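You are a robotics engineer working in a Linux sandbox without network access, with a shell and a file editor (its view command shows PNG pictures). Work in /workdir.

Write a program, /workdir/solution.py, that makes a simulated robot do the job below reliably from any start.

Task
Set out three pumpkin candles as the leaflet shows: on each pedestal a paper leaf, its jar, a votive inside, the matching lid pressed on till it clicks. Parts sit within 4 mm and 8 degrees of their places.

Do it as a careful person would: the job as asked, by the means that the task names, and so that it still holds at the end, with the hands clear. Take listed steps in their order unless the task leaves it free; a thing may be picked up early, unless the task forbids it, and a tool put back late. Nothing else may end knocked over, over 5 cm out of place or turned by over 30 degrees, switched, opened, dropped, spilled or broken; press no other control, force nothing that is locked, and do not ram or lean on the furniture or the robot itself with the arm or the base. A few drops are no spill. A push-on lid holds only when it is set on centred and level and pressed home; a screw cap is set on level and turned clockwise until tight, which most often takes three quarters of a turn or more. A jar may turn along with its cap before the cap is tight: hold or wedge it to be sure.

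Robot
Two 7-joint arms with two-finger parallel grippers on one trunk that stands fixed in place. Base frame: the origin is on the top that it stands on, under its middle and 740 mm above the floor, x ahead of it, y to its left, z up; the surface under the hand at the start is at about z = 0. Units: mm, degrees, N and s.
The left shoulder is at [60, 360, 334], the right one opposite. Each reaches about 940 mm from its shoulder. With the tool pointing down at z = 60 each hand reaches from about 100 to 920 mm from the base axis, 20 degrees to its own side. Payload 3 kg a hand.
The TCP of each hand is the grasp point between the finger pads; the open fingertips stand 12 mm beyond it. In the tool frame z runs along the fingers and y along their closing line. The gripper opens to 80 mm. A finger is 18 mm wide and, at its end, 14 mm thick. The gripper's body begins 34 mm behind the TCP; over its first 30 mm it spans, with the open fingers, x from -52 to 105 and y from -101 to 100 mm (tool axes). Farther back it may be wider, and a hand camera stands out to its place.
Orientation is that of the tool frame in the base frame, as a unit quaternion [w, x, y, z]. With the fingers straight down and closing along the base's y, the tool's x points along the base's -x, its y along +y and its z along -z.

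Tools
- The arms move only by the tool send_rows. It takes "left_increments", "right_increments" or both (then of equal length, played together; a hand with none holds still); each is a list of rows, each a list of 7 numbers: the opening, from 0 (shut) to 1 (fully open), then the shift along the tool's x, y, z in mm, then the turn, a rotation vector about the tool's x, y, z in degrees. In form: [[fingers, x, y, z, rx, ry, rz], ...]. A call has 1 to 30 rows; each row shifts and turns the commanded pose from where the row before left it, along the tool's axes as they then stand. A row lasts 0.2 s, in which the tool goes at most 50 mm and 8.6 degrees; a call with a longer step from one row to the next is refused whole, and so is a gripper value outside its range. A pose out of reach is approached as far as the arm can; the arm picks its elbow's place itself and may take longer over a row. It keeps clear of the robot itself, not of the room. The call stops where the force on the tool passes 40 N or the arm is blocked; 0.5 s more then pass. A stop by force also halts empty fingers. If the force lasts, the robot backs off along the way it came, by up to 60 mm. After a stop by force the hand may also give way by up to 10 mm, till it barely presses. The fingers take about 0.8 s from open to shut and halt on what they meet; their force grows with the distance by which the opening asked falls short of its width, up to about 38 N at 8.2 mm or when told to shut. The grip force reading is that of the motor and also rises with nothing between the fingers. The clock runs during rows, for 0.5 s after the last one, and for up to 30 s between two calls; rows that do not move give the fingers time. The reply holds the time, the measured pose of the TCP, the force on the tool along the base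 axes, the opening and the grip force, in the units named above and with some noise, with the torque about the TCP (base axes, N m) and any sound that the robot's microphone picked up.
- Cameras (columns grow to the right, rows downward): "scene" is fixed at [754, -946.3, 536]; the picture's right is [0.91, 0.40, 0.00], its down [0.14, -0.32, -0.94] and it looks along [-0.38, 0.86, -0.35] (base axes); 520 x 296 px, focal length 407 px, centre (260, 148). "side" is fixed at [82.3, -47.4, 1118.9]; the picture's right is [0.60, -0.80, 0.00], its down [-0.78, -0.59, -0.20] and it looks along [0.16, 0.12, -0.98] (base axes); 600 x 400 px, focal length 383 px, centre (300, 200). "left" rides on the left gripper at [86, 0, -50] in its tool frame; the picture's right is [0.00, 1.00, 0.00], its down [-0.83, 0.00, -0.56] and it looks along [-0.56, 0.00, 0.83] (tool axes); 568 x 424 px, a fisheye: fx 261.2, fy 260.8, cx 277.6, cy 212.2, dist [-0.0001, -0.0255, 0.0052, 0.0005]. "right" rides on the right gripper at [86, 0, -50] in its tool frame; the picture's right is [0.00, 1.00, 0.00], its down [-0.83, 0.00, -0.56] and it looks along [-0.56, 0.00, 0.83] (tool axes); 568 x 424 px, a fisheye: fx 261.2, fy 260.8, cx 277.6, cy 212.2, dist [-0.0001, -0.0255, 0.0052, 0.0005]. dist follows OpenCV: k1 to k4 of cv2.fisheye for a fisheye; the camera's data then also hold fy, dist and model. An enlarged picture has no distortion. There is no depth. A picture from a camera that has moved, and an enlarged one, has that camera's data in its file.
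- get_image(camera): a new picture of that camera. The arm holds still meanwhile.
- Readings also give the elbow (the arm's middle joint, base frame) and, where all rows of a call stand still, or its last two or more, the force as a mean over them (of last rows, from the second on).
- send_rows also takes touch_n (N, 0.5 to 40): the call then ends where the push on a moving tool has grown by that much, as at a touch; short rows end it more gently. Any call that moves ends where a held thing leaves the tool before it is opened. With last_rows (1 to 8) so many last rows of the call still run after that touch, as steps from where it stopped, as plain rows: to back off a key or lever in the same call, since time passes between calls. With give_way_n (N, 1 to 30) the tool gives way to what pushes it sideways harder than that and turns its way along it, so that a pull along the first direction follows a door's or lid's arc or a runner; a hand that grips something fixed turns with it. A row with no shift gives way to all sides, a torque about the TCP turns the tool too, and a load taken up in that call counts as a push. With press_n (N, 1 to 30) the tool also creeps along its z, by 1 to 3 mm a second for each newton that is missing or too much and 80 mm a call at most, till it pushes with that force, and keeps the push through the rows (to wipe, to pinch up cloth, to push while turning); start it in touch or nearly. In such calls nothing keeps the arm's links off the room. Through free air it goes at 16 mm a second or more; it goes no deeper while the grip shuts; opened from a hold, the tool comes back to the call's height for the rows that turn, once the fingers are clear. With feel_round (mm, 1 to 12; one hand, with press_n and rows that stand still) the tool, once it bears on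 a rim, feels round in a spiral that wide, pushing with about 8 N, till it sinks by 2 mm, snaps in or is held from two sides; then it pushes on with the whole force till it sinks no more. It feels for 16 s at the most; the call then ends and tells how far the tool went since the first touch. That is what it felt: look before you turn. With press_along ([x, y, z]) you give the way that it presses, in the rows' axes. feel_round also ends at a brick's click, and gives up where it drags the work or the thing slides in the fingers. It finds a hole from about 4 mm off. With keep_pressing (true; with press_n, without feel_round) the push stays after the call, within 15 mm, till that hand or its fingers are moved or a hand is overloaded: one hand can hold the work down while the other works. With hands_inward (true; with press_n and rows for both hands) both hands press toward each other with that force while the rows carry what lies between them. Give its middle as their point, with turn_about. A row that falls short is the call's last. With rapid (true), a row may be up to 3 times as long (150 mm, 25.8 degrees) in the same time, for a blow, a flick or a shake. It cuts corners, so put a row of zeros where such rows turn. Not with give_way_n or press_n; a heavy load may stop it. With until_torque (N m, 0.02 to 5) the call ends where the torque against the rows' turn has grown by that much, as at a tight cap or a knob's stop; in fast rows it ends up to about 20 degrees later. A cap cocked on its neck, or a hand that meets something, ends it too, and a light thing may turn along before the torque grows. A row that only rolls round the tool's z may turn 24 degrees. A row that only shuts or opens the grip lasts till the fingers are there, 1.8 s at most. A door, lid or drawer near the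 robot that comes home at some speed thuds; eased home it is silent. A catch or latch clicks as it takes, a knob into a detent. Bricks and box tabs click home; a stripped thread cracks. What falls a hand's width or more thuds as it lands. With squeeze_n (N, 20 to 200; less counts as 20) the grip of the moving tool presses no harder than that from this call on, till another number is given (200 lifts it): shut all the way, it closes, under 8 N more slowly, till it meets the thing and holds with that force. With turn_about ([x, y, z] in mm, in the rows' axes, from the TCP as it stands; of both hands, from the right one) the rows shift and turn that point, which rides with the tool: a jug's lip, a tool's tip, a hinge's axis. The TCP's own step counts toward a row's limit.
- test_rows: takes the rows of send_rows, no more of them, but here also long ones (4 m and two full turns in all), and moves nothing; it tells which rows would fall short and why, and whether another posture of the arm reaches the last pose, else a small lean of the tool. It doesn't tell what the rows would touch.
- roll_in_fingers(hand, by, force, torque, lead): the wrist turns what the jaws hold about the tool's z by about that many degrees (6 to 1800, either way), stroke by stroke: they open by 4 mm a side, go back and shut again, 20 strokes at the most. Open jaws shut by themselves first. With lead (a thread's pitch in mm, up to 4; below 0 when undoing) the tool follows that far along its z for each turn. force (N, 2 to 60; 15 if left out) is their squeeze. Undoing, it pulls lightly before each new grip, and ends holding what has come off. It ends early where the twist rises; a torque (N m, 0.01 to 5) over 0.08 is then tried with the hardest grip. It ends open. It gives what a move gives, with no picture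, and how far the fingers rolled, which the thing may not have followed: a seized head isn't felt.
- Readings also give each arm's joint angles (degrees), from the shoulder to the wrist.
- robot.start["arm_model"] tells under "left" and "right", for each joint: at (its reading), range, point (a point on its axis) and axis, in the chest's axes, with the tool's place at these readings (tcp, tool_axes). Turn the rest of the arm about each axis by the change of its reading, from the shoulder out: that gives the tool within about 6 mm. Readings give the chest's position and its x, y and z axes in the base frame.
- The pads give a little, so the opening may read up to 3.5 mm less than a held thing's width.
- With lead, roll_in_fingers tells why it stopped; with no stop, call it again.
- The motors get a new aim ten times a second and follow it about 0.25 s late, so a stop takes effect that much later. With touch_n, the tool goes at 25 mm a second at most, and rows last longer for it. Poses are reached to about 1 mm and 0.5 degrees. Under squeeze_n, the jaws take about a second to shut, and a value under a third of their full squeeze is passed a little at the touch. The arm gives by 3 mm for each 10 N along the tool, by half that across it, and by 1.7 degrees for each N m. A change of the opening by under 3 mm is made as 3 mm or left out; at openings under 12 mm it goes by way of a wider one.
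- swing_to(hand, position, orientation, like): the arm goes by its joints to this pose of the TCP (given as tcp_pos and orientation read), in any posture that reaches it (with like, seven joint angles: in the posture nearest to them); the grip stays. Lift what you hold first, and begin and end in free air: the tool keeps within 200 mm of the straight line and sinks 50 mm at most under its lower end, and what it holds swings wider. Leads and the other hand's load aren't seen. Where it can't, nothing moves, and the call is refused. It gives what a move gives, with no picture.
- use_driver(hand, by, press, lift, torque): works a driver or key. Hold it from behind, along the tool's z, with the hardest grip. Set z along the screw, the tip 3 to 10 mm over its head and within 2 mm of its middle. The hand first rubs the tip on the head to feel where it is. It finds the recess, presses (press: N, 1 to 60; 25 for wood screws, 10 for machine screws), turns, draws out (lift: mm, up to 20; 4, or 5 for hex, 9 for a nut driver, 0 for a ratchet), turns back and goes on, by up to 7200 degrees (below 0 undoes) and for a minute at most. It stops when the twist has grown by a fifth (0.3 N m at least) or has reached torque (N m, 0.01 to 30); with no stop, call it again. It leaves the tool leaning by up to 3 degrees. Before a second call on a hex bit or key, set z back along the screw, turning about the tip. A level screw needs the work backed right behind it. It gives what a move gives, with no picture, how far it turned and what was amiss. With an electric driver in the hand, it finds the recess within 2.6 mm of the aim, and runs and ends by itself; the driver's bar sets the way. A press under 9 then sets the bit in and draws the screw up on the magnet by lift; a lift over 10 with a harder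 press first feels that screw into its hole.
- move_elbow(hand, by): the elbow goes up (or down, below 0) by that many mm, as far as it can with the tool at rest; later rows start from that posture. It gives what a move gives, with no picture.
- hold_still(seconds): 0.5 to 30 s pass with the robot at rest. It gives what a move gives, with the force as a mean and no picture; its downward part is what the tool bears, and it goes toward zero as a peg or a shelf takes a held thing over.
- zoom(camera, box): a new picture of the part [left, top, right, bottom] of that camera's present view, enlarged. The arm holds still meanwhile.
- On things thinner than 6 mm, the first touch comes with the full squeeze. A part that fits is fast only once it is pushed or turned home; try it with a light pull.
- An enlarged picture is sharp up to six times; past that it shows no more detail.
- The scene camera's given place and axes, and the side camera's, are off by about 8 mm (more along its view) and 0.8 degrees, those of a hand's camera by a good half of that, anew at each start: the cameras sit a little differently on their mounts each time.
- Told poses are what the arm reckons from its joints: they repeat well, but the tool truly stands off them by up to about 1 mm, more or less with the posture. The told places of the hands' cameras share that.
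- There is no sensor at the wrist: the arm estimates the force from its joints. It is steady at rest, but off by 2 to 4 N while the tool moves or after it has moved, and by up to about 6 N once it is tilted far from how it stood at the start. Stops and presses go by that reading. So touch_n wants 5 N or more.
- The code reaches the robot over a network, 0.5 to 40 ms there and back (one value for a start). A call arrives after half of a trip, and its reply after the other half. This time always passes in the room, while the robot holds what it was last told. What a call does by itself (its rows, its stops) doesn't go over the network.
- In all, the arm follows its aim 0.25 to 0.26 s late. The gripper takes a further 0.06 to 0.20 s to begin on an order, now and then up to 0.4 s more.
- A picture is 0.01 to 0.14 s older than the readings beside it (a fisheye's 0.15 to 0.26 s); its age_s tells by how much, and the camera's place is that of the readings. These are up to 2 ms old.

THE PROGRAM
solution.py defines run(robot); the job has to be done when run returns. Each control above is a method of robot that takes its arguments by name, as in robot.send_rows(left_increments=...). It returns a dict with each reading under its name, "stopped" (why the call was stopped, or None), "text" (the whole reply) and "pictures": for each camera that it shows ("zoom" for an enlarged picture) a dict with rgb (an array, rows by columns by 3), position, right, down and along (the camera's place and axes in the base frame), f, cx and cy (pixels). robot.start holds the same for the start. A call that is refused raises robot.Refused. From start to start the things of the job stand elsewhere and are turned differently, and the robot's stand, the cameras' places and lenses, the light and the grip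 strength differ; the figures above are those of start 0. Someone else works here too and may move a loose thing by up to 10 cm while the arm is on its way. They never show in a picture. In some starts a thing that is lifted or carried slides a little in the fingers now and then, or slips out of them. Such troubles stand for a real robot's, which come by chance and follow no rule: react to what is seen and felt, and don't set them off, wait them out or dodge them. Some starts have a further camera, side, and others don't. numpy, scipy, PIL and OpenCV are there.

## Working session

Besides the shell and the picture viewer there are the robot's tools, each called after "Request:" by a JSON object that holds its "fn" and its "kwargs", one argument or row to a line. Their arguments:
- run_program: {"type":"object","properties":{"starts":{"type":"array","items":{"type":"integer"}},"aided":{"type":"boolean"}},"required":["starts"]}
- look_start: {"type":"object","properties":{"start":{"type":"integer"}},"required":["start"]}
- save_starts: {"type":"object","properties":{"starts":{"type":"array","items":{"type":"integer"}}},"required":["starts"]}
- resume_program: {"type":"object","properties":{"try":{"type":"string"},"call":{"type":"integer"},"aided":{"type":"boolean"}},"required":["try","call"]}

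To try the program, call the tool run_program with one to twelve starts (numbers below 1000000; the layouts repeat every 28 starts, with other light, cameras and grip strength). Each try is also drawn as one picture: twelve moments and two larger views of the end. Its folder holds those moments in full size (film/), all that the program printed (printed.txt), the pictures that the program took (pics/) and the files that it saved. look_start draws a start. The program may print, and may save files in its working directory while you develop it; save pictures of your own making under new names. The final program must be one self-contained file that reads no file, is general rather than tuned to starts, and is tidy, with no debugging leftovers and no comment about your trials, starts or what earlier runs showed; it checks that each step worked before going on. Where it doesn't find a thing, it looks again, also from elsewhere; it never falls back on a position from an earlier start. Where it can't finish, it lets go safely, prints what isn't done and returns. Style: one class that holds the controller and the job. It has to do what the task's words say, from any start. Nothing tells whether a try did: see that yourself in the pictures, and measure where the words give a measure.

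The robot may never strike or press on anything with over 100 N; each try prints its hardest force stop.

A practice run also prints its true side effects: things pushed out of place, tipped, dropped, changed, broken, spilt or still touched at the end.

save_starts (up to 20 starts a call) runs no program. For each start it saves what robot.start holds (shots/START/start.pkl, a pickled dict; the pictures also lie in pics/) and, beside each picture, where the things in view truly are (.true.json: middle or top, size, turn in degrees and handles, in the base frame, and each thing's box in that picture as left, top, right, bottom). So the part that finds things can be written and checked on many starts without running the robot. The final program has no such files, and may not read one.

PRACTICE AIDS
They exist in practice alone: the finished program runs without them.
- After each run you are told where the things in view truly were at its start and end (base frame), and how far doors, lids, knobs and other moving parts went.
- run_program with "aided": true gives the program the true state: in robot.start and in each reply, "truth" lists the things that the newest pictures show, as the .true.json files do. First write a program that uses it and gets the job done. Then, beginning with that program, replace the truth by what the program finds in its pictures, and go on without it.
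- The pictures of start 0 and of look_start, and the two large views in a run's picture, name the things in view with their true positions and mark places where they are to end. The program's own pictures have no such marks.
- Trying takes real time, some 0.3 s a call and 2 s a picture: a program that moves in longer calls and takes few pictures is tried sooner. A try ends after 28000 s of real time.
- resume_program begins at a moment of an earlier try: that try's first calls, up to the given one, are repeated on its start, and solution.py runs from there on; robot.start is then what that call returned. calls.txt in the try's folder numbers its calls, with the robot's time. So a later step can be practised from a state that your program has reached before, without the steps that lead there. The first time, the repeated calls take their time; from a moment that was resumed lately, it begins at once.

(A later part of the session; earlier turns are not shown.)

```bash
cd /workdir && sed -n 420,820p src/e_job.py
```

```text
        for place in self.raised:
            cost += 4 * np.maximum(1 - size(points - place) / 300, 0)
        cost += size(points[:, :2] - [400, 0]) / 250 + self.random.uniform(0, 0.5, len(points))
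        best = [k for k in np.argsort(cost)[:16] if np.isfinite(cost[k])]
        if not best:
            raise RuntimeError('no free spot on the table')
        middle = middle_of(part.kind, rest)
        turned = all_round(shift(*-middle[:2]) @ rest, 30)
        return (shift(*points[best, :2].T)[:, None] @ turned).reshape(-1, 4, 4), np.repeat(cost[best], len(turned))

    def boxed_in(self, part):
        """Whether no grip will reach a part once the parts before it are in their places."""
        poses = [other.pose for other in self.parts]
        for other in self.parts:
            if other.level < part.level:
                other.pose = self.goals(other)[0]
        grips = part.kind.hold.grips
        costs = [self.reach(arm, part, part.pose @ grips, grips)[0] for arm in self.arms]
        for other, pose in zip(self.parts, poses):
            other.pose = pose
        return np.isinf(costs).all()

    def choices(self, part, grips):
        """Each arm with each of a set of grips, and what it costs to take and to leave a part so."""
        period = 360 / len(self.goals(part))
        alike = (grips.stance[:, None] == grips.stance) & ((grips.yaw[:, None] - grips.yaw) % period == 0)
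        contacts, releases = part.pose @ grips.grips, self.release_poses(part, self.aims(part)[0], grips.grips)
        steep = np.where(np.abs(contacts[:, 2, 1]) > 0.35, np.inf, 3 * (1 + contacts[:, 2, 2]))
        for arm in self.arms:
            takes, begin = self.reach(arm, part, contacts, grips.grips)
            leaves = np.where(alike, self.reach(arm, part, releases, grips.grips)[0], np.inf).min(1)
            for grip, posture, take, leave in zip(grips.grips, begin, takes + steep + grips.cost, leaves + grips.cost):
                yield Record(arm=arm, grip=grip, posture=posture, take=take, leave=leave, spots=None)

    def plan(self, part, aside=False):
        """Chooses the arm and the grip for a part.  If no good grip serves both where it lies and at
        its place, it is first set down at a spot from which one does.  None if no grip reaches it."""
        choices = []
        for grips in part.kind.hold.sets:
            choices += self.choices(part, grips)
            takers = sorted((c for c in choices if np.isfinite(c.take)), key=lambda c: c.take)
            leavers = sorted((c for c in choices if np.isfinite(c.leave)), key=lambda c: c.leave)
            if takers and leavers and max(takers[0].take, leavers[0].leave) < 12:
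                break
        if not leavers:
            raise RuntimeError('no grip reaches its place')
        if not takers:
            return None
        direct = min(takers, key=lambda c: c.take + c.leave + 0.3 * (c.arm is not self.active))
        good = direct.take + direct.leave < takers[0].take + leavers[0].leave + (20 if part.staged else 7)
        if good and not aside:
            return direct
        spots, cost = self.spots(part, np.eye(4))
        onward = np.min([c.leave + self.reach(c.arm, part, spots @ c.grip, c.grip)[0] for c in leavers[:30:6]], 0)
        for choice in takers[:12]:
            if np.isfinite(self.reach(choice.arm, part, spots @ choice.grip, choice.grip)[0] + onward).any():
                choice.spots = spots, cost + onward
                return choice
        if np.isfinite(direct.leave) and not aside:
            return direct
        takers[0].spots = self.spots(part, part.pose)
        return takers[0]

    def way_out(self, part):
        """A short slide after which a grip reaches a leaf.  It shuns the way up the leaf's slope,
        where the leaf rest would be pushed along."""
        steps = np.vstack([ring(length, 0, count=12) for length in (30, 45, 60)])
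        poses, coarse = shift(*steps.T) @ part.pose, part.kind.hold.sets[0]
        takes = [min((self.reach(arm, part, pose @ coarse.grips, coarse.grips)[0] + coarse.cost).min()
                     for arm in self.arms) for pose in poses]
        room = gaps(carried(poses, part.kind.balls), self.solids(self.active, without=part)[1:]).min(1)
        cost = np.minimum(takes, 60) + size(steps) / 5 + np.maximum(-steps @ part.pose[:3, 2], 0) - np.minimum(room, 5)
        return shift(*steps[np.argmin(cost + self.random.uniform(0, part.tries, len(steps)))])

    # ---- handling

    def descend(self, arm, part, contact, above=7):
        """Brings the tool to just above a pose of contact, and returns the way back up."""
        way = approach(contact)
        clear = gaps(carried(way, hand_balls(part.kind.hold.opening)), self.solids(arm, without=part)).min() > -2.5
        verdict = self.call('test_rows', **self.rows(arm, [way[2], contact], 20))
        if not clear or 'every row is in reach' not in verdict['text']:
            part.shunned.append((arm, contact, np.inf))
            raise RuntimeError('the way down is not clear')
        if self.glide(arm, [way[2]], touch_n=12) or self.glide(arm, [shift(z=above) @ contact], touch_n=8):
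            part.shunned.append((arm, contact, 12))
            self.raised.append(contact[:3, 3])
            self.glide(arm, [way[1], way[0]])
            raise RuntimeError('the hand met something on its way down')
        return [way[2], way[0]]

    def hover(self, arm, part, posture):
        """Takes the open hand over a part and finds the part again from there."""
        self.park(self.other(arm))
        self.set_fingers(arm, part.kind.hold.opening)
        self.travel(arm, posture)
        expected = part.pose
        self.refind(arm, part, 14, part.mounted)
        if size(step_between(expected, part.pose)) > 20:
            raise RuntimeError('it lies otherwise than it seemed')

    def drag(self, part):
        """Slides a leaf whose stalk no grip reaches into the open, under the fingertips."""
        slide = self.way_out(part)
        choices = []
        for arm in self.arms:
            cost, begin = self.reach(arm, part, shift(z=4) @ part.pose @ FINGERTIPS, FINGERTIPS)
            cost += self.reach(arm, part, shift(z=4) @ slide @ part.pose @ FINGERTIPS, FINGERTIPS)[0]
            cost += gaps(carried(FINGERTIPS, hand_balls(part.kind.hold.opening)), part.kind.solids[-1:])[:, 0] < 5
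            choices.append((cost.min(), begin[cost.argmin()], FINGERTIPS[cost.argmin()], arm))
        cost, posture, touch, arm = min(choices, key=lambda choice: choice[0])
        if np.isinf(cost):
            raise RuntimeError('no grip reaches it')
        self.hover(arm, part, posture)
        self.descend(arm, part, shift(z=4) @ part.pose @ touch)
        self.glide(arm, [shift(z=-12) @ part.pose @ touch], 3, touch_n=6)
        self.glide(arm, [slide @ self.tool(arm)], 5, press_n=7, press_along=self.downward(arm))
        self.glide(arm, approach(self.tool(arm))[2::-2])
        part.pose = shift(*slide[:3, 3] / 2) @ part.pose
        self.refind(arm, part, 35)

    def grasp(self, arm, part, grip, posture):
        """Closes the fingers on a part, and returns the way up."""
        hold = part.kind.hold
        self.hover(arm, part, posture)
        contact = part.pose @ grip
        way_up = self.descend(arm, part, contact)
        self.glide(arm, [contact], 4, touch_n=8)
        self.set_fingers(arm, 0, squeeze_n=hold.squeeze)
        if abs(self.width(arm) - hold.width) > 2 + 0.12 * hold.width:
            part.shunned.append((arm, contact, 6))
            self.set_fingers(arm, hold.opening)
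            self.glide(arm, way_up)
            raise RuntimeError('the fingers did not close on it')
        short = inv(contact) @ self.tool(arm)
        short[1, 3] = 0    # the closing fingers have centred the part
        arm.load, arm.grip = part, grip @ short
        return way_up

    def let_go(self, arm, pose, way_up):
        part, arm.load = arm.load, None
        part.pose = pose
        self.set_fingers(arm, part.kind.hold.opening)
        self.glide(arm, way_up)

    def pick(self, arm, part, grip, posture):
        way_up = self.grasp(arm, part, grip, posture)
        part.pose, part.mounted, part.done = None, False, False
        self.glide(arm, way_up)

    def nudge(self, part):
        """Corrects a part that sits nearly right by a short move, in which the arm's own errors
        cancel.  A closed jar may be moved by its lid; a leaf that carries a jar is slid."""
        riders = [other for other in self.stack(part)[part.level:] if other.mounted]
        step = step_between(part.pose, nearest(self.aims(part), part.pose)) * [1, 1, 0, 0, 0, 1]
        correction, choices = nudged(part.pose, step) @ inv(part.pose), []
        for fine, arm, handle in product((0, 1), self.arms, riders if part.level else [part]):
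            if fine and min(choice[0] for choice in choices) < 12:
                break
            grips = handle.kind.hold.sets[fine]
            cost, begin = self.reach(arm, handle, handle.pose @ grips.grips)
            cost += self.reach(arm, handle, correction @ handle.pose @ grips.grips)[0] + grips.cost
            choices.append((cost.min(), begin[cost.argmin()], grips.grips[cost.argmin()], arm, handle))
        cost, posture, grip, arm, handle = min(choices, key=lambda choice: choice[0])
        if np.isinf(cost):
            raise RuntimeError('no grip reaches it')
        way_up = self.grasp(arm, handle, grip, posture)
        for rider in riders:
            rider.pose = correction @ rider.pose
        contact, lift = handle.pose @ arm.grip, shift(z=2 if part.level or len(riders) == 1 else 0)
        self.glide(arm, [lift @ self.tool(arm), lift @ contact, contact], 2, touch_n=10)
        self.let_go(arm, handle.pose, [correction @ pose for pose in way_up])
        self.judge(part)

    def measure_grip(self, arm):
        """Measures how the load sits in the fingers, in which it may have slid.  Tells whether
        nothing is amiss with it, as far as the hand does not hide it."""
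        kind, grip = arm.load.kind, arm.grip
        view = self.snapshot(arm, middle_of(kind, self.tool(arm) @ inv(grip)), kind.reach * 1.15 + 8)
        tool, hue = self.tool(arm), colour_map(view, arm.load.colour)

        def refine(pose):
            return fit([view], [hue], kind, pose, (2, 1, 2) + (kind.hold.play,) * 3, (3, 2, 1.5, 1, 1), tool)

        found = refine(tool @ inv(grip))
        if found.shown < 0.25:
            return True
        starts = [shift(z=-drop) @ tool @ spin(Y, angle) @ inv(grip) for drop in (0, -3, 3, 6) for angle in (0, -8, 8)]
        slid = max(map(refine, starts[1:]), key=lambda result: result.evidence)
        if slid.quality > found.quality + 0.15:
            found = slid
        if found.quality > 0.5:
            arm.grip = inv(found.pose) @ tool
        return found.quality > 0.35

    def measure_support(self, arm, part):
        """Looks at what the part is to be set on or into, and returns where to aim from here.
        The load hides much of the riser, so that this look at it counts only half."""
        if part.level >= 2:
            self.refind(arm, self.stack(part)[1], 8)
            return self.aims(part)
        seat = shift(part.pedestal.x)
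        return shift(*step_between(self.riser.pose @ seat, self.see_riser(arm) @ seat)[:2] / 2) @ self.aims(part)

    def downward(self, arm):
        return (-self.tool(arm)[2, :3]).tolist()

    def press(self, arm):
        """Presses a lid straight down until it clicks.  If it does not while it is held, it is left
        to settle level, and pressed with the fingertips on its dome."""
        arm.aim = None
        for opening, force in ((0, 18), (19, 18), (19, 26)):
            if not self.clicked and opening != arm.opening:
                self.set_fingers(arm, opening)
            if not self.clicked:
                still = {f'{arm.name}_increments': [[opening / 80] + [0] * 6] * 8}
                self.call('send_rows', **still, press_n=force, press_along=self.downward(arm))

    def place(self, arm, spots=None):
        """Sets the load in its place, or down at the best of these spots with their costs."""
        part = arm.load
        targets, extra = spots or (self.aims(part), 0)
        cost, begin = self.reach(arm, part, self.release_poses(part, targets, arm.grip), arm.grip)
        best = np.argmin(cost + extra + size(begin - self.joints(arm)) / 300)
        if np.isinf(cost[best]):
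            raise RuntimeError('it cannot be set down from this grip')
        self.travel(arm, begin[best])
        target = targets[best]
        if not self.measure_grip(arm) and spots is None:
            raise RuntimeError('it is not held as it should be')
        if spots is None:
            target = self.measure_support(arm, part)[best]
        contact = self.release_poses(part, target, arm.grip)
        self.clicked = False
        way_up = self.descend(arm, part, contact)
        last = 1 if part.level == 0 else 0 if part.kind is VOTIVE and spots is None else -4
        self.glide(arm, [shift(z=last) @ contact], 2, touch_n=6)
        if part.kind is LID and spots is None:
            self.press(arm)
        self.let_go(arm, target, way_up)
        if spots is None:
            self.check(part)
        else:
            part.staged = True
            self.refind(arm, part, 10)

    def put_down(self, arm, spots):
        """Sets the load down where it is meant to go or, failing that, somewhere on the table."""
        for attempt in range(6):
            try:
                return self.place(arm, spots if attempt < 2 else self.spots(arm.load, np.eye(4)))
            except self.SETBACKS as setback:
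                if not arm.load:
                    raise
                print(f'{self.describe(arm.load)}: {setback}')
        part, tool = arm.load, self.tool(arm)
        self.glide(arm, [shift(z=-tool[2, 3]) @ tool], touch_n=6)
        self.let_go(arm, None, [tool])
        self.lose(part, tool)

    def inspect(self, parts):
        """Measures parts of one pedestal from straight above, against the riser.  What is not made
        out is looked for again from other sides."""
        middle = middle_of(parts[0].kind, parts[0].pose)
        poses, extra = lookouts(middle, 240, (27, 34, 41)), 0
        for slack in (10, 25, 45):
            arm = self.go_and_see(self.arms, middle, poses, extra)
            extra += 20 * (size(step_between(poses, self.tool(arm))[:, 3:]) < 70)
            correction = self.riser.pose @ inv(self.see_riser(arm))
            for part in parts:
                pose = self.find_at(arm, part, part.pose, slack, level=True)
                if pose is not None:
                    part.pose, parts = correction @ pose, [other for other in parts if other is not part]
            if not parts:
                return
        self.lose(parts[0], parts[0].pose)
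        raise RuntimeError(f'the {self.describe(parts[0])} is not on its pedestal')

    def judge(self, part):
        """Measures the leaf and the jar on a pedestal where this part has been moved.  A closed jar
        is where its lid is."""
        leaf, jar, _, lid = self.stack(part)
        self.inspect([other for other in (lid if lid.mounted else jar, leaf) if other.mounted])
        if lid.mounted:
            jar.pose[:2, 3] = lid.pose[:2, 3]
        for other in (leaf, jar):
            if other.mounted:
                off, turned = self.miss(other)
                limits = self.LIMITS[min(other.misses // 2 + other.done, 2)]
                other.done = off < limits[0] and turned < limits[1]
                if not other.done:
                    other.misses += 1
                    print(f'{self.describe(other)}: it sits {off:.1f} mm and {turned:.0f} degrees off')

    def check(self, part):
        """Checks a part that has just been set in its place.  A votive that is seen in its jar goes
        with the jar from then on."""
        votive = self.stack(part)[2]
        if part is votive:
            self.inspect([part])
            part.done, part.pose = True, None
            return
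        if part.kind is LID and not self.clicked:
            self.inspect([part])
            raise RuntimeError('it did not click')
        part.mounted, part.done = True, part.kind is LID
        self.judge(part)
        if part.kind is JAR and votive.done:
            votive.pose = self.goals(votive)[0]
            self.check(votive)

    # ---- the job

    def describe(self, part):
        colour = {'pale': 'white'}.get(part.colour, part.colour)
        if part.kind is VOTIVE:
            return 'votive for the ' + self.describe(self.stack(part)[1])
        return f'{colour} {part.kind.name}'

    def next_part(self):
        """All leaves come first, then the jars, the votives and the lids."""
        due = [part for part in self.parts if not part.done and part.tries < self.TRIES
               and all(below.done for below in self.stack(part)[:part.level])]
        return min(due, key=lambda part: (part.level, part.tries // 3), default=None)

    def advance(self, part, aside=False):
        """Takes a part one move nearer to its place, or only aside to an open spot."""
        self.seek([part], 4)
        if part.pose is None:
            raise RuntimeError('it was not found')
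        jar = self.stack(part)[1]
        if part.mounted and (max(self.miss(part)) < 15 or self.stack(part)[3].mounted):
            return self.nudge(part)
        if part.level == 0 and jar.mounted:
            part, aside = jar, True
        choice = self.plan(part, aside)
        if choice:
            self.pick(choice.arm, part, choice.grip, choice.posture)
            self.put_down(choice.arm, choice.spots)
        elif part.level == 0:
            self.drag(part)
        else:
            self.make_room(part, aside)
            raise RuntimeError('no grip reaches it')

    def make_room(self, part, aside):
        """Moves a loose neighbour away from a part that no grip reaches, and looks at that anew."""
        near = [other for other in self.parts if other is not part and other.pose is not None and not other.mounted
                and size(other.pose[:3, 3] - part.pose[:3, 3]) < 130]
        if near and not aside:
            self.advance(near[part.tries % len(near)], True)
        self.lose(part, part.pose)
        self.seek([part], 4)

    def attempt(self, name, step, *arguments):
        try:
            step(*arguments)
        except self.SETBACKS as setback:
            print(f'{name}: {setback}')
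            return False
        return True

    def prepare(self):
        """Finds all parts, and sets aside those that would be out of reach when their turn comes."""
        self.attempt('survey', self.seek, self.parts, 10)
        self.raised = [leaf.pose[:3, 3] for leaf in self.parts[:3] if leaf.pose is not None]
        for part in self.parts[3:]:
            for _ in range(3):
                if part.pose is not None and self.boxed_in(part):
                    self.attempt(self.describe(part), self.advance, part, True)

    def work(self):
        """Goes on until each part is done or has had its tries."""
        while part := self.next_part():
            if self.riser.doubts > 1:
                self.attempt('riser', self.follow_riser)
            part.tries += 1
            self.attempt(self.describe(part), self.advance, part)
            if self.active.load:
                self.attempt(self.describe(part), self.put_down, self.active, None)

    def run(self):
        postures_above = SURVEYING + np.outer([0, -20, 20, -35], np.eye(7)[0])
        if any(self.attempt('survey', self.survey, posture) for posture in postures_above):
            self.prepare()
            self.work()
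            for lid in self.parts[-3:]:
                if lid.mounted:
                    self.attempt('last look', self.judge, lid)
            self.work()
            self.attempt('parking', self.park, self.active)
        undone = [self.describe(part) for part in self.parts if not part.done]
        print('Not done: ' + ', '.join(undone) if undone else 'All three candles are set out.')


def run(robot):
    CandleSetter(robot).run()
```

```bash
cd /workdir && cat src/c_things.py && cat t_188.py t_self.py tp.sh t_plan.py
```

```text
# ---------------------------------------------------------------- the things
#
# A kind of thing has, in its own frame (z up, the origin under its middle):
#   layers    pieces whose outlines show in a picture, the topmost first
#   stress    what the first layer's edges count, and trust: what its colour counts
#   middle, reach, grain    a ball about it, and the size of the detail that tells it
#   reaches   how far each round of a fit looks for its edges
#   proof     the quality of fit that shows it to be there
#   solids    what the arm must keep off, and balls: the same while it is carried
#   rests     the ways it may lie on the table, about its middle
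#   turns     the turns about z that leave it the same
#   hold      the ways to grip it

DOWN = spin(Y, 180)    # the tool with its fingers down and closing along y
LEANS = (0, 15, -15, 30, -24, 45, -33, 58, -45, 74, 90)
BY_THE_FOOT = [(90, 3), (100, 3), (-90, 3), (-95, 3), (-100, 3), (-105, 3), (-120, 6), (-135, 6)]    # of what lies


def hold(x, tip, width, squeeze, leans, more=(), askew=0.0, behind=0.0, slant=0.0, play=1.5):
    """Grips with the fingertips tip mm above the thing's foot, from all sides and at these leans,
    which raise the camera when above zero; more lists further pairs of lean and tip.  askew is the
    cost of closing along x instead of y, behind that of having the camera on the side of -x.
    The fingers close squarely on a stem that slants toward x, and it turns by about play in them.
    The grips come as a coarse set and, for tight spots, as a fine one."""
    sets = []
    for chosen, step in ((leans, 18), (range(min(leans), max(leans), 7), 6)):
        stances = np.array([(lean, tip) for lean in chosen] + list(more))
        stance, yaw = lattice(range(len(stances)), range(0, 360, step)).T
        lean, low = stances[stance.astype(int)].T
        across = np.sin(np.radians(yaw))
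        height = low + 12 * np.abs(np.cos(np.radians(lean))) + 9 * np.abs(np.sin(np.radians(lean)))
        grips = shift(x, 0, height) @ spin(Z, yaw) @ spin(X, slant * across) @ spin(Y, lean) @ DOWN
        cost = (lean / 30) ** 2 + 0.3 * (lean < 0) + 2 * (yaw % 18 > 0)
        sets.append(Record(grips=grips, stance=stance, yaw=yaw,
                           cost=cost + askew * across ** 2 + behind * (np.abs(yaw - 180) > 90)))
    return Record(sets=sets, grips=sets[0].grips, width=width, squeeze=squeeze, play=play, opening=min(80, width + 28))


FINGERTIPS = np.vstack([hold(x, 1, 0, 0, LEANS[:4]).grips for x in (0, 20, 40)])    # on a leaf's blade


def all_round(pose, step, span=360):
    return spin(Z, np.arange(0, span, step)) @ pose


def leaf(half_outline):
    half = np.reshape(half_outline, (-1, 2))
    outline = np.vstack([half, half[-2:0:-1] * [1, -1]]).astype(np.float32)
    blade = np.column_stack([outline, np.full(len(outline), 1.2)])
    root = half[-1, 0]
    stalk = tube([(root + x, z, 2) for x, z in ((0.3, 2), (-4.2, 4), (-6.6, 9), (-8.1, 17), (-8.8, 25.7))], 12)
    return Record(name='leaf', layers=[stalk, [blade]], stress=2.0, trust=2.0, middle=(0, 0, 0), reach=75, grain=2.5,
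                  reaches=(12, 10, 8, 6, 4, 3, 2, 1.5, 1), proof=0.57,
                  solids=[column(-12, 0, 50, -1, 2), column(18, 0, 50, -1, 2), column(root - 6, 0, 8, 0, 29)],
                  balls=lattice((-50, -25, 0, 25, 50), (-35, 0, 35), [0], [16]),
                  rests=all_round(shift(z=8), 12), turns=all_round(np.eye(4), 360),
                  hold=hold(root - 8.2, 10, 3.5, 20, LEANS[:8], askew=10.0, behind=0.5, play=5.0))


MAPLE = leaf([61.3, 0, 35.4, 11.1, 34.7, 19.4, 6.4, 12.6, 16.7, 27.9, 11.6, 34.2, 16.8, 54.2, -7.3, 40.4, -16.4, 43,
              -27.5, 23.6, -34.9, 31.1, -56.5, 37.4, -48, 19.1, -49.5, 0])
OAK = leaf([68.3, 0, 67.6, 4.4, 64, 9.6, 60.6, 11, 51, 12.3, 46.3, 15.9, 46.4, 18.8, 51.2, 27.5, 50.9, 30.8, 46, 34.2,
            41.6, 34.2, 38, 32.3, 31.1, 25.6, 27.1, 25.3, 22.4, 29.3, 22.1, 32.2, 24, 43, 22.5, 46.6, 19.8, 47.9,
            14.5, 47.9, 9.5, 45.8, 6.3, 41.1, 3.5, 32.8, 0, 28.9, -5.9, 28.2, -7.8, 30.5, -9.3, 41.3, -11.6, 42.9,
            -14.6, 43, -20, 40.8, -23.2, 37.9, -27, 25.3, -29.3, 20.9, -32.6, 18.4, -34.4, 19.3, -36.7, 24.2,
            -41.5, 27, -46.4, 24.8, -49.3, 20.7, -52, 12.1, -58.7, 4.2, -59.3, 0])
BIRCH = leaf([67.6, 0, 65.6, 3.1, 60.2, 3.2, 58.6, 6.8, 53.5, 7.1, 51.9, 11, 47, 11.7, 45.4, 15.9, 40.6, 16.6, 39,
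              20.9, 34.2, 21.7, 32.6, 25.9, 27.9, 26.7, 26.2, 31, 21.4, 31.7, 19.5, 35.8, 14.6, 36.5, 12.4, 40.4,
              7.5, 40.7, 5.2, 44, 0.2, 43.9, -2.5, 46.5, -7.5, 45.9, -10.6, 47.8, -15.7, 46.4, -19, 47.5, -23.6,
              45.4, -26.9, 45.4, -34.3, 41.7, -40.9, 36.1, -49.2, 24.7, -52.5, 17, -54.4, 9, -54.3, 0])
JAR = Record(name='jar', stress=1.0, trust=0.5, middle=(0, 0, 24), reach=36, grain=1.0,
             layers=[[ring(20.7, 47.4)], [lobed(26.7, 48.3, 0.083)],
                     pumpkin([(20.8, 0.3), (24.4, 3), (27.3, 8), (29.6, 16), (30.3, 26), (29.7, 36), (28.2, 43),
                              (26.7, 48.3)], 0.083)],
             reaches=(4, 3, 2, 1.5, 1), proof=0.4,
             solids=[column(0, 0, 32, 0, 48)], balls=np.array([(0, 0, 24, 35.0)]),
             rests=np.vstack([all_round(np.eye(4), 9, 36),
                              all_round(shift(-24, 0, 27) @ spin(Y, 87) @ spin(Z, 18), 10)]),
             turns=all_round(np.eye(4), 36), hold=hold(0, 20, 57.5, 20, LEANS, BY_THE_FOOT))
VOTIVE = Record(name='votive', stress=2.5, trust=0.5, middle=(0, 0, 15), reach=24, grain=0.8,
                layers=[[drum(0.85, 30, 38)], [np.vstack([ring(17.8, 29.9), ring(18.5, 28.7)])],
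                        [np.vstack([ring(18.5, 28.7), ring(18.25, 1.8), ring(17, 0)])]],
                reaches=(4, 3, 2, 1.5, 1), proof=0.4,
                solids=[column(0, 0, 21, 0, 38)], balls=np.array([(0, 0, 18, 21.0)]),
                rests=np.vstack([all_round(np.eye(4), 360), all_round(shift(-15, 0, 18.3) @ spin(Y, 90), 10)]),
                turns=all_round(np.eye(4), 18), hold=hold(0, 19.5, 36, 20, LEANS, BY_THE_FOOT))
LID = Record(name='lid', stress=2.5, trust=0.5, middle=(0, 0, 20), reach=32, grain=0.9,
             layers=[tube([(0, 20.5, 7), (0, 26, 5.2), (0.85, 33, 4.75), (2.5, 40, 4.9), (6.7, 44.2, 5)], 5),
                     pumpkin([(26.4, 6.6), (26.5, 9), (25.6, 13), (23.1, 16.5), (18.8, 19.5), (13.6, 22)], 0.07)
                     + [drum(18.8, 0, 7)]],
             reaches=(4, 3, 2, 1.5, 1), proof=0.4,
             solids=[column(0, 0, 29, 0, 22), column(2, 0, 11, 22, 51)], balls=np.array([(0, 0, 18, 29.0)]),
             rests=all_round(np.eye(4), 12), turns=all_round(np.eye(4), 360),
             hold=hold(3, 24.5, 9.2, 200, LEANS, askew=6.0, slant=17.0))

# The leaflet's plan, by pedestal: its place along the riser and its height, the leaf with its
# colour, its turn and how far its middle lies beyond the pedestal's, and the jar's colour.
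PLAN = [Record(x=-135, top=40, leaf=MAPLE, leaf_colour='red', turn=-105, beyond=3.0, colour='pale'),
        Record(x=135, top=56, leaf=BIRCH, leaf_colour='green', turn=-70, beyond=3.7, colour='orange'),
        Record(x=0, top=75, leaf=OAK, leaf_colour='orange', turn=-80, beyond=1.7, colour='blue')]

# The two large things are found by points that lie inside them and in a fringe about them.
RISER = Record(name='riser', stress=1.0, trust=0.5, middle=(0, 0, 30), reach=200, grain=3.0,
               layers=[[drum(42, p.top - 8, p.top, p.x) for p in PLAN], [lattice((-185, 185), (-55, 55), (0, 18))]],
               solids=[block((-188, 188), (-58, 58), (0, 19))] + [column(p.x, 0, 44, 0, p.top) for p in PLAN],
               inside=lattice(np.linspace(-165, 165, 7), (-38, 0, 38), [20]),
               fringe=np.vstack([lattice(np.linspace(-165, 165, 7), (-78, 78), [10]),
                                 lattice((-212, 212), (-35, -12, 12, 35), [10])]))
SHEET = shift(y=-95) @ spin(X, -30)
LEAFLET = Record(name='leaflet', stress=1.0, trust=2.0, middle=(0, -10, 130), reach=260,
                 layers=[[apply(SHEET, lattice((-210, 210), [0], (0, 306)))]],
                 solids=[block((-224, 224), (-15, 175), (-10, 320), SHEET)],
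                 inside=apply(SHEET, lattice(np.linspace(-190, 190, 7), [0], (18, 70, 130))),
                 fringe=np.vstack([lattice(np.linspace(-190, 190, 7), [-118], [0]),
                                   apply(SHEET, lattice((-235, 235), [0], (15, 50, 90)))]))


from rp import *
R=Run('027_start188')
for i,(n,k,r) in enumerate(R.log):
    if n=='test_rows' and 'every row is in reach' not in r['text']:print(i,r['text'][:330])
P=[e for e in R.events if e['name']=='plan' and e['args'][0][1]==6]
for e in [P[0],P[2],P[-1]]:
    c=R.setter(e['before']);p=R.args(c,e)[0];print(e['before']['n'],p.pose[:3,3],heading(p.pose),c.wall)
    print([(nm(t),t.pose[:2,3].round().tolist()) for t in c.things() if size(t.pose[:3,3]-p.pose[:3,3])<260])
    for g in p.kind.hold.sets:
        C=sorted((x for x in c.choices(p,g) if np.isfinite(x.take)),key=lambda x:x.take)
        print(len(C),[(x.arm.name[0],round(x.take),round(np.degrees(np.arccos(-x.grip[2,2]))),(p.pose@x.grip)[:3,0].round(1).tolist()) for x in C[:5]])
D=[e for e in R.events if e['name']=='descend' and 'error' in e]
for e in D:
    c=R.setter(e['before']);a,p,contact=R.args(c,e)[:3];g=gaps(carried(approach(contact),hand_balls(80)),c.solids(a,without=p));print(e['before']['n'],a.name,contact[:3].round(1).tolist(),g.min(),g.min(0).argmin(),p.pose[:3,3])
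from rp import *
import re
D=[]
for d in sorted(glob.glob('runs/01[3457]*')+glob.glob('runs/02[5-9]*')+glob.glob('runs/0[3-9]*')):
    try:R=Run(d)
    except Exception:continue
    if not R.events:continue
    c=R.setter(R.events[0]['before']) if 'staged' in R.events[0]['before']['things'][2] else None
    if c is None:continue
    for i,(n,k,r) in enumerate(R.log):
        if n in('send_rows','swing_to','hold_still') and isinstance(r,dict):c.state=r
        if n!='test_rows' or not isinstance(r,dict):continue
        key=next(iter(k));arm=c.arms[key[0]=='r'];T=c.tool(arm);W=[]
        for row in k[key]:T=T@nudged(np.eye(4),np.array(row[1:],float));W.append(T)
        W=np.array(W);ok='every row is in reach' in r['text']
        if not ok and "robot's body" not in r['text']:print(d,i,r['text'][:150]);continue
        bad=None if ok else int(re.search(r'row (\d+)',r['text'])[1])-1
        q,s=follow(arm,c.joints(arm)[None],W[None])
        D.append(dict(d=d,i=i,arm=arm,W=W,q=q[0],bad=bad,w=c.width(arm),text=r['text'],sh=[a.shoulder for a in c.arms]))
pickle.dump(D,open('self.pkl','wb'));print(len(D))
rows=[]
for e in D:
    fr=joint_frames(e['arm'],e['q']);hand=carried(e['W'],hand_balls(e['w']));g=own_gaps(e['arm'],fr,hand)
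    x,y,z,rad=np.moveaxis(hand[:,:38],-1,0);fb=np.hypot(x-e['arm'].shoulder[0,3],np.abs(y)-360)-rad-SHYNESS-np.interp(z,(0,140),(110,86))
    j=e['bad'] if e['bad'] is not None else fb.min(1).argmin();b=fb[j].argmin()
    post=gaps(hand,POST)[j].min()
    if e['bad'] is not None or fb.min()<4:rows.append((e['bad'] is None,fb[j].min(),f"{e['d'][5:]} {e['i']} {e['arm'].name[0]} ball {b} z {z[j,b]:.0f} az {np.degrees(np.arctan2(np.abs(y[j,b])-360,x[j,b]-60)):.0f} arm {g[j,0]:.0f} post {post:.0f} tcp {e['W'][j,:3,3].round()} w {e['w']:.0f}"))
for r in sorted(rows):print(r[0],round(r[1]),r[2])
export OMP_NUM_THREADS=1; A=($@); n=$((${#A[@]}/2))
(timeout 550 python t_plan.py ${A[@]:0:$n} 2>&1| awk '!s[$0]++' > /tmp/a.txt &  timeout 550 python t_plan.py ${A[@]:$n} 2>&1| awk '!s[$0]++' > /tmp/b.txt; wait); cat /tmp/a.txt /tmp/b.txt | sed -E 's/[a-zA-Z]{4}:[lr][0-9]+\/[0-5]\+[0-5] //g' | tr '\n' ' ' | sed 's/==/\n==/g; s/All three candles are set out./OK/g'
from lib import *
from tr import truth
class Fake:
    Refused=KeyError
    def __init__(s,st):s.start=st;s.st={k:v for k,v in st.items() if k!='pictures'};s.st['stopped']=None;s.t=0;s.n=0
    def set(s,arm,q):
        T=tool_pose(arm,q);h=arm.name;s.st={**s.st,h+'_joint angles':list(q),h+'_tcp_pos':list(T[:3,3]),h+'_orientation':list(Rotation.from_matrix(T[:3,:3]).as_quat(scalar_first=True))}
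    def swing_to(s,hand,position,orientation,like):
        arm=s.c.arms[hand=='right'];s.t+=.7+np.abs(s.c.joints(arm)-like).max()/35;s.n+=1;s.set(arm,np.array(like));return s.st
    def test_rows(s,**k):return {'text':'every row is in reach'}
    def send_rows(s,**k):
        for arm in s.c.arms:
            rows=k.get(arm.name+'_increments')
            if not rows:continue
            T=s.c.tool(arm);W=[]
            for r in rows:T=T@nudged(np.eye(4),np.array(r[1:],float));W.append(T)
            q,ok=follow(arm,s.c.joints(arm)[None],np.array(W)[None]);s.set(arm,q[0,-1]);s.t+=.5+.2*len(rows)
            s.st[arm.name+'_gripper_width']=max(rows[-1][0]*80,s.w)
            if k.get('press_n',0)>10:s.c.clicked=True
        return s.st
class Sim(CandleSetter):
    def seek(c,*a):pass
    def survey(c,posture):
        for t in c.T:
            k,col=kind_of(t['name'])
            if k is None:continue
            P=shift(*t['centre'][:2],max(0,t['centre'][2]-14) if k.name=='leaf' else 0)@spin(Z,t['yaw'])
            pass
            if k is JAR and t['tilt']>45:P=shift(*t['centre'][:2])@spin(Z,156)@shift(-24,0,27)@spin(Y,87)@spin(Z,18)
            th=next(x for x in [c.riser,c.leaflet]+c.parts if x.kind is k and x.colour==col and x.pose is None);th.pose=P
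        c.wall=c.riser.pose[1,3]+ 650 if c.riser.pose[1,3]>0 else 534
        for p in c.parts:
            if p.pose is None:p.pose=c.goals(p)[0];p.done=True
        c.raised=[p.pose[:3,3] for p in c.things() if p.pose[2,3]>5]
        for a in c.arms:c.robot.set(a,PARKED)
    def find_at(c,arm,part,pose,slack,level=False):return pose
    def measure_grip(c,arm):return True
    def see_riser(c,arm):return c.riser.pose
    def drag(c,part):c.log.append('DRAG');super().drag(part)
    def measure_support(c,arm,part):return c.aims(part)
    def plan(c,part,aside=False):
        r=super().plan(part,aside)
        if r is None:return r
        c.robot.w=part.kind.hold.width
        l=np.degrees(np.arccos(np.clip(-r.grip[2,2],-1,1)))
        c.log.append(f"{c.describe(part)[:3]}{part.kind.name[0].upper()}:{r.arm.name[0]}{l:.0f}"+(f"/{r.take:.0f}+{r.leave:.0f}" if r.spots is None else f"/{r.take:.0f}>>"));return r
for s in map(int,sys.argv[1:]):
    f=Fake(pickle.load(open(f'shots/{s}/start.pkl','rb')));c=f.c=Sim(f);c.T=truth(s);c.log=[];t=time.time();print('==',s,end=' ');c.run()
    print('  ',' '.join(c.log),f'| cpu {time.time()-t:.0f} robot {f.t:.0f} swings {f.n}',flush=True)
```

```bash
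cd /workdir && python t_188.py && ls runs/027_start188 runs/027_start188/film && cat runs/027_start188/printed.txt | head -30 && python t_self.py 2>&1 | tail -50
```

```text
159 right hand would fall short: row 4 (row 4: the arm would meet the robot's body; short by 5.0 mm and 0.0 degrees; no clear posture reaches the last pose from here; it does with the tool turned by [-11.0, 8.0, 6.0] degrees about the base axes)
164 right hand would fall short: row 4 (row 4: the arm would meet the robot's body; short by 7.0 mm and 0.0 degrees; no clear posture reaches the last pose from here; it does with the tool turned by [-9.0, 10.0, 6.0] degrees about the base axes)
154 [190.4 324.2  -0. ] 20.54533073583221 834.0
[('palris', [341.0, 187.0]), ('redlea', [338.0, 322.0]), ('oralea', [340.0, 187.0]), ('paljar', [340.0, 322.0]), ('orajar', [190.0, 324.0])]
1 [('r', 7, 24, [0.8, -0.5, -0.4])]
4 [('r', 6, 24, [0.6, -0.7, -0.4]), ('r', 6, 24, [0.7, -0.6, -0.4]), ('r', 7, 24, [0.8, -0.5, -0.4]), ('r', 11, 31, [0.6, -0.6, -0.5])]
165 [189.7 324.9  -0.1] 17.648271110275132 834.0
[('palris', [341.0, 187.0]), ('redlea', [338.0, 322.0]), ('oralea', [340.0, 187.0]), ('paljar', [340.0, 322.0]), ('orajar', [190.0, 325.0])]
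1 [('r', 5, 24, [0.7, -0.5, -0.4])]
2 [('r', 5, 24, [0.7, -0.5, -0.4]), ('r', 6, 24, [0.7, -0.6, -0.4])]
277 [189.5 324.3  -0.1] 18.569721976334964 834.0
[('palris', [341.0, 187.0]), ('redlea', [338.0, 322.0]), ('oralea', [339.0, 186.0]), ('paljar', [340.0, 322.0]), ('orajar', [190.0, 324.0]), ('blujar', [341.0, 187.0])]
1 [('r', 6, 24, [0.7, -0.5, -0.4])]
2 [('r', 6, 24, [0.7, -0.5, -0.4]), ('r', 6, 24, [0.7, -0.6, -0.4])]
159 right [[0.8, -0.6, -0.3, 189.7], [-0.5, -0.8, 0.2, 324.4], [-0.4, -0.0, -0.9, 34.5]] 2.5819549560546875 41 [189.7 324.4  -0.1]
164 right [[0.6, -0.7, -0.3, 189.7], [-0.7, -0.7, 0.3, 324.9], [-0.4, 0.0, -0.9, 34.5]] 14.16275405883789 35 [189.7 324.9  -0.1]
runs/027_start188:
calls.txt
film
film.png
log.pkl
pics
printed.txt
solution.py

runs/027_start188/film:
00_0s.png
01_27s.png
02_51s.png
03_85s.png
04_112s.png
05_141s.png
06_179s.png
07_223s.png
08_283s.png
09_381s.png
10_473s.png
11_531s.png
orange jar: the way down is not clear
orange jar: the way down is not clear
orange jar: no grip reaches it
blue jar: it sits 1.2 mm and 6 degrees off
orange jar: no grip reaches it
orange jar: no grip reaches it
orange jar: no grip reaches it
orange jar: no grip reaches it
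orange jar: no grip reaches it
orange jar: no grip reaches it
orange jar: no grip reaches it
orange jar: no grip reaches it
orange jar: no grip reaches it
orange jar: no grip reaches it
orange jar: no grip reaches it
orange jar: no grip reaches it
orange jar: no grip reaches it
orange jar: no grip reaches it
orange jar: no grip reaches it
orange jar: no grip reaches it
orange jar: no grip reaches it
Not done: orange jar, votive for the orange jar, orange lid
False -5 025_start163 163 r ball 23 z 138 az -77 arm 259 post 40 tcp [ 82. 227.  40.] w 32
False -5 025_start163 145 l ball 23 z 138 az -81 arm 91 post 52 tcp [ 83. 227.  39.] w 32
False -3 017_start135 147 r ball 23 z 113 az -118 arm 322 post 61 tcp [ 37. 196.  39.] w 32
False -3 013_start66 120 r ball 23 z 135 az -58 arm 306 post 51 tcp [128. 219.  45.] w 32
False -3 025_start163 154 r ball 23 z 138 az -85 arm 297 post 64 tcp [ 83. 227.  40.] w 32
False -1 017_start135 118 r ball 23 z 141 az -97 arm 326 post 59 tcp [ 83. 187.  68.] w 32
False -1 017_start122 121 r ball 23 z 136 az -57 arm 310 post 50 tcp [130. 218.  45.] w 32
False 1 025_start150 143 l ball 23 z 173 az -87 arm 80 post 65 tcp [ 87. 246.  73.] w 32
False 2 017_start135 123 r ball 23 z 121 az -86 arm 315 post 46 tcp [ 85. 172.  49.] w 32
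False 3 013_start79 159 r ball 23 z 124 az -86 arm 312 post 45 tcp [ 84. 171.  51.] w 32
False 3 027_start188 164 r ball 7 z 116 az -53 arm 407 post 100 tcp [189. 325.  64.] w 80
False 12 025_start159 182 l ball 15 z 88 az 130 arm 126 post 100 tcp [ 40. 527.  54.] w 31
False 12 014_start103 146 l ball 15 z 88 az 131 arm 120 post 100 tcp [ 39. 527.  54.] w 32
False 12 017_start131 150 l ball 15 z 88 az 131 arm 125 post 100 tcp [ 39. 527.  54.] w 31
False 13 027_start188 159 r ball 30 z 196 az -15 arm 421 post 100 tcp [190. 324.  64.] w 80
False 13 017_start47 171 l ball 15 z 88 az 130 arm 124 post 100 tcp [ 39. 527.  53.] w 32
False 13 013_start75 214 l ball 15 z 89 az 130 arm 128 post 100 tcp [ 40. 528.  55.] w 32
False 13 013_start75 209 l ball 15 z 88 az 130 arm 129 post 100 tcp [ 40. 529.  54.] w 32
False 14 015_start47 155 l ball 15 z 89 az 130 arm 124 post 100 tcp [ 38. 528.  54.] w 32
True -15 025_start167 126 l ball 23 z 123 az 65 arm 99 post 100 tcp [113. 476.  24.] w 31
True -14 025_start159 381 r ball 23 z 224 az 7 arm 437 post 100 tcp [210. 375. 136.] w 36
True -11 015_start47 231 r ball 23 z 195 az 15 arm 457 post 100 tcp [209. 375. 106.] w 58
True -9 025_start159 280 r ball 23 z 165 az 15 arm 456 post 100 tcp [210. 375.  76.] w 58
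True -9 017_start47 247 r ball 23 z 196 az 15 arm 455 post 100 tcp [210. 375. 107.] w 58
True -9 017_start131 248 r ball 23 z 195 az 15 arm 457 post 100 tcp [210. 375. 106.] w 58
True -4 026_start174 216 l ball 0 z 86 az -60 arm 395 post 100 tcp [ 195. -292.   33.] w 63
True -4 014_start93 170 r ball 23 z 123 az -95 arm 279 post 21 tcp [ 45. 197.  34.] w 80
True -2 027_start200 67 r ball 30 z 185 az -16 arm 443 post 100 tcp [206. 312.  59.] w 80
True -2 025_start150 198 l ball 23 z 142 az -86 arm 109 post 21 tcp [ 87. 235.  43.] w 32
True -1 025_start163 172 l ball 23 z 123 az -88 arm 101 post 76 tcp [ 84. 228.  25.] w 32
True 0 015_start50 129 l ball 35 z 36 az 46 arm 120 post 100 tcp [157. 429.  43.] w 32
True 0 014_start106 129 l ball 35 z 37 az 46 arm 120 post 100 tcp [157. 429.  43.] w 31
True 1 017_start47 457 r ball 23 z 220 az -23 arm 458 post 100 tcp [210. 372. 150.] w 10
True 1 025_start162 139 l ball 35 z 35 az 51 arm 117 post 100 tcp [149. 437.  41.] w 31
True 1 015_start47 635 l ball 15 z 198 az 33 arm 6 post 100 tcp [213. 353. 155.] w 9
True 1 025_start159 464 r ball 23 z 191 az -23 arm 459 post 100 tcp [210. 374. 120.] w 10
True 2 017_start131 432 r ball 23 z 221 az -23 arm 458 post 100 tcp [210. 373. 150.] w 10
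True 2 025_start150 166 r ball 0 z 95 az -68 arm 344 post 43 tcp [ 57. 189.  30.] w 31
True 3 026_start175 161 r ball 7 z 73 az -55 arm 385 post 95 tcp [194. 195.  22.] w 31
True 3 017_start135 130 r ball 0 z 72 az -54 arm 352 post 51 tcp [ 81. 193.  19.] w 32
True 3 025_start141 121 l ball 32 z 23 az 15 arm 135 post 100 tcp [173. 414.  24.] w 31
True 3 015_start43 396 r ball 7 z 218 az -22 arm 410 post 100 tcp [253. 310. 166.] w 8
True 3 025_start159 517 l ball 7 z 104 az -27 arm 390 post 100 tcp [ 178. -231.   38.] w 36
True 3 015_start47 474 r ball 8 z 197 az -31 arm 414 post 100 tcp [208. 374. 152.] w 9
True 3 017_start32 69 r ball 30 z 183 az -5 arm 434 post 100 tcp [204. 311.  59.] w 80
True 4 026_start178 127 l ball 35 z 46 az -66 arm 110 post 49 tcp [ 89. 242.  44.] w 32
True 4 015_start43 114 l ball 23 z 123 az 56 arm 103 post 100 tcp [126. 491.  26.] w 31
True 4 015_start47 598 l ball 15 z 175 az 39 arm 67 post 100 tcp [210. 359. 148.] w 36
True 4 017_start135 156 r ball 15 z 74 az -66 arm 307 post 32 tcp [ 39. 196.  25.] w 32
True 4 014_start103 725 l ball 8 z 90 az -19 arm 432 post 100 tcp [ 178. -234.   39.] w 36
```

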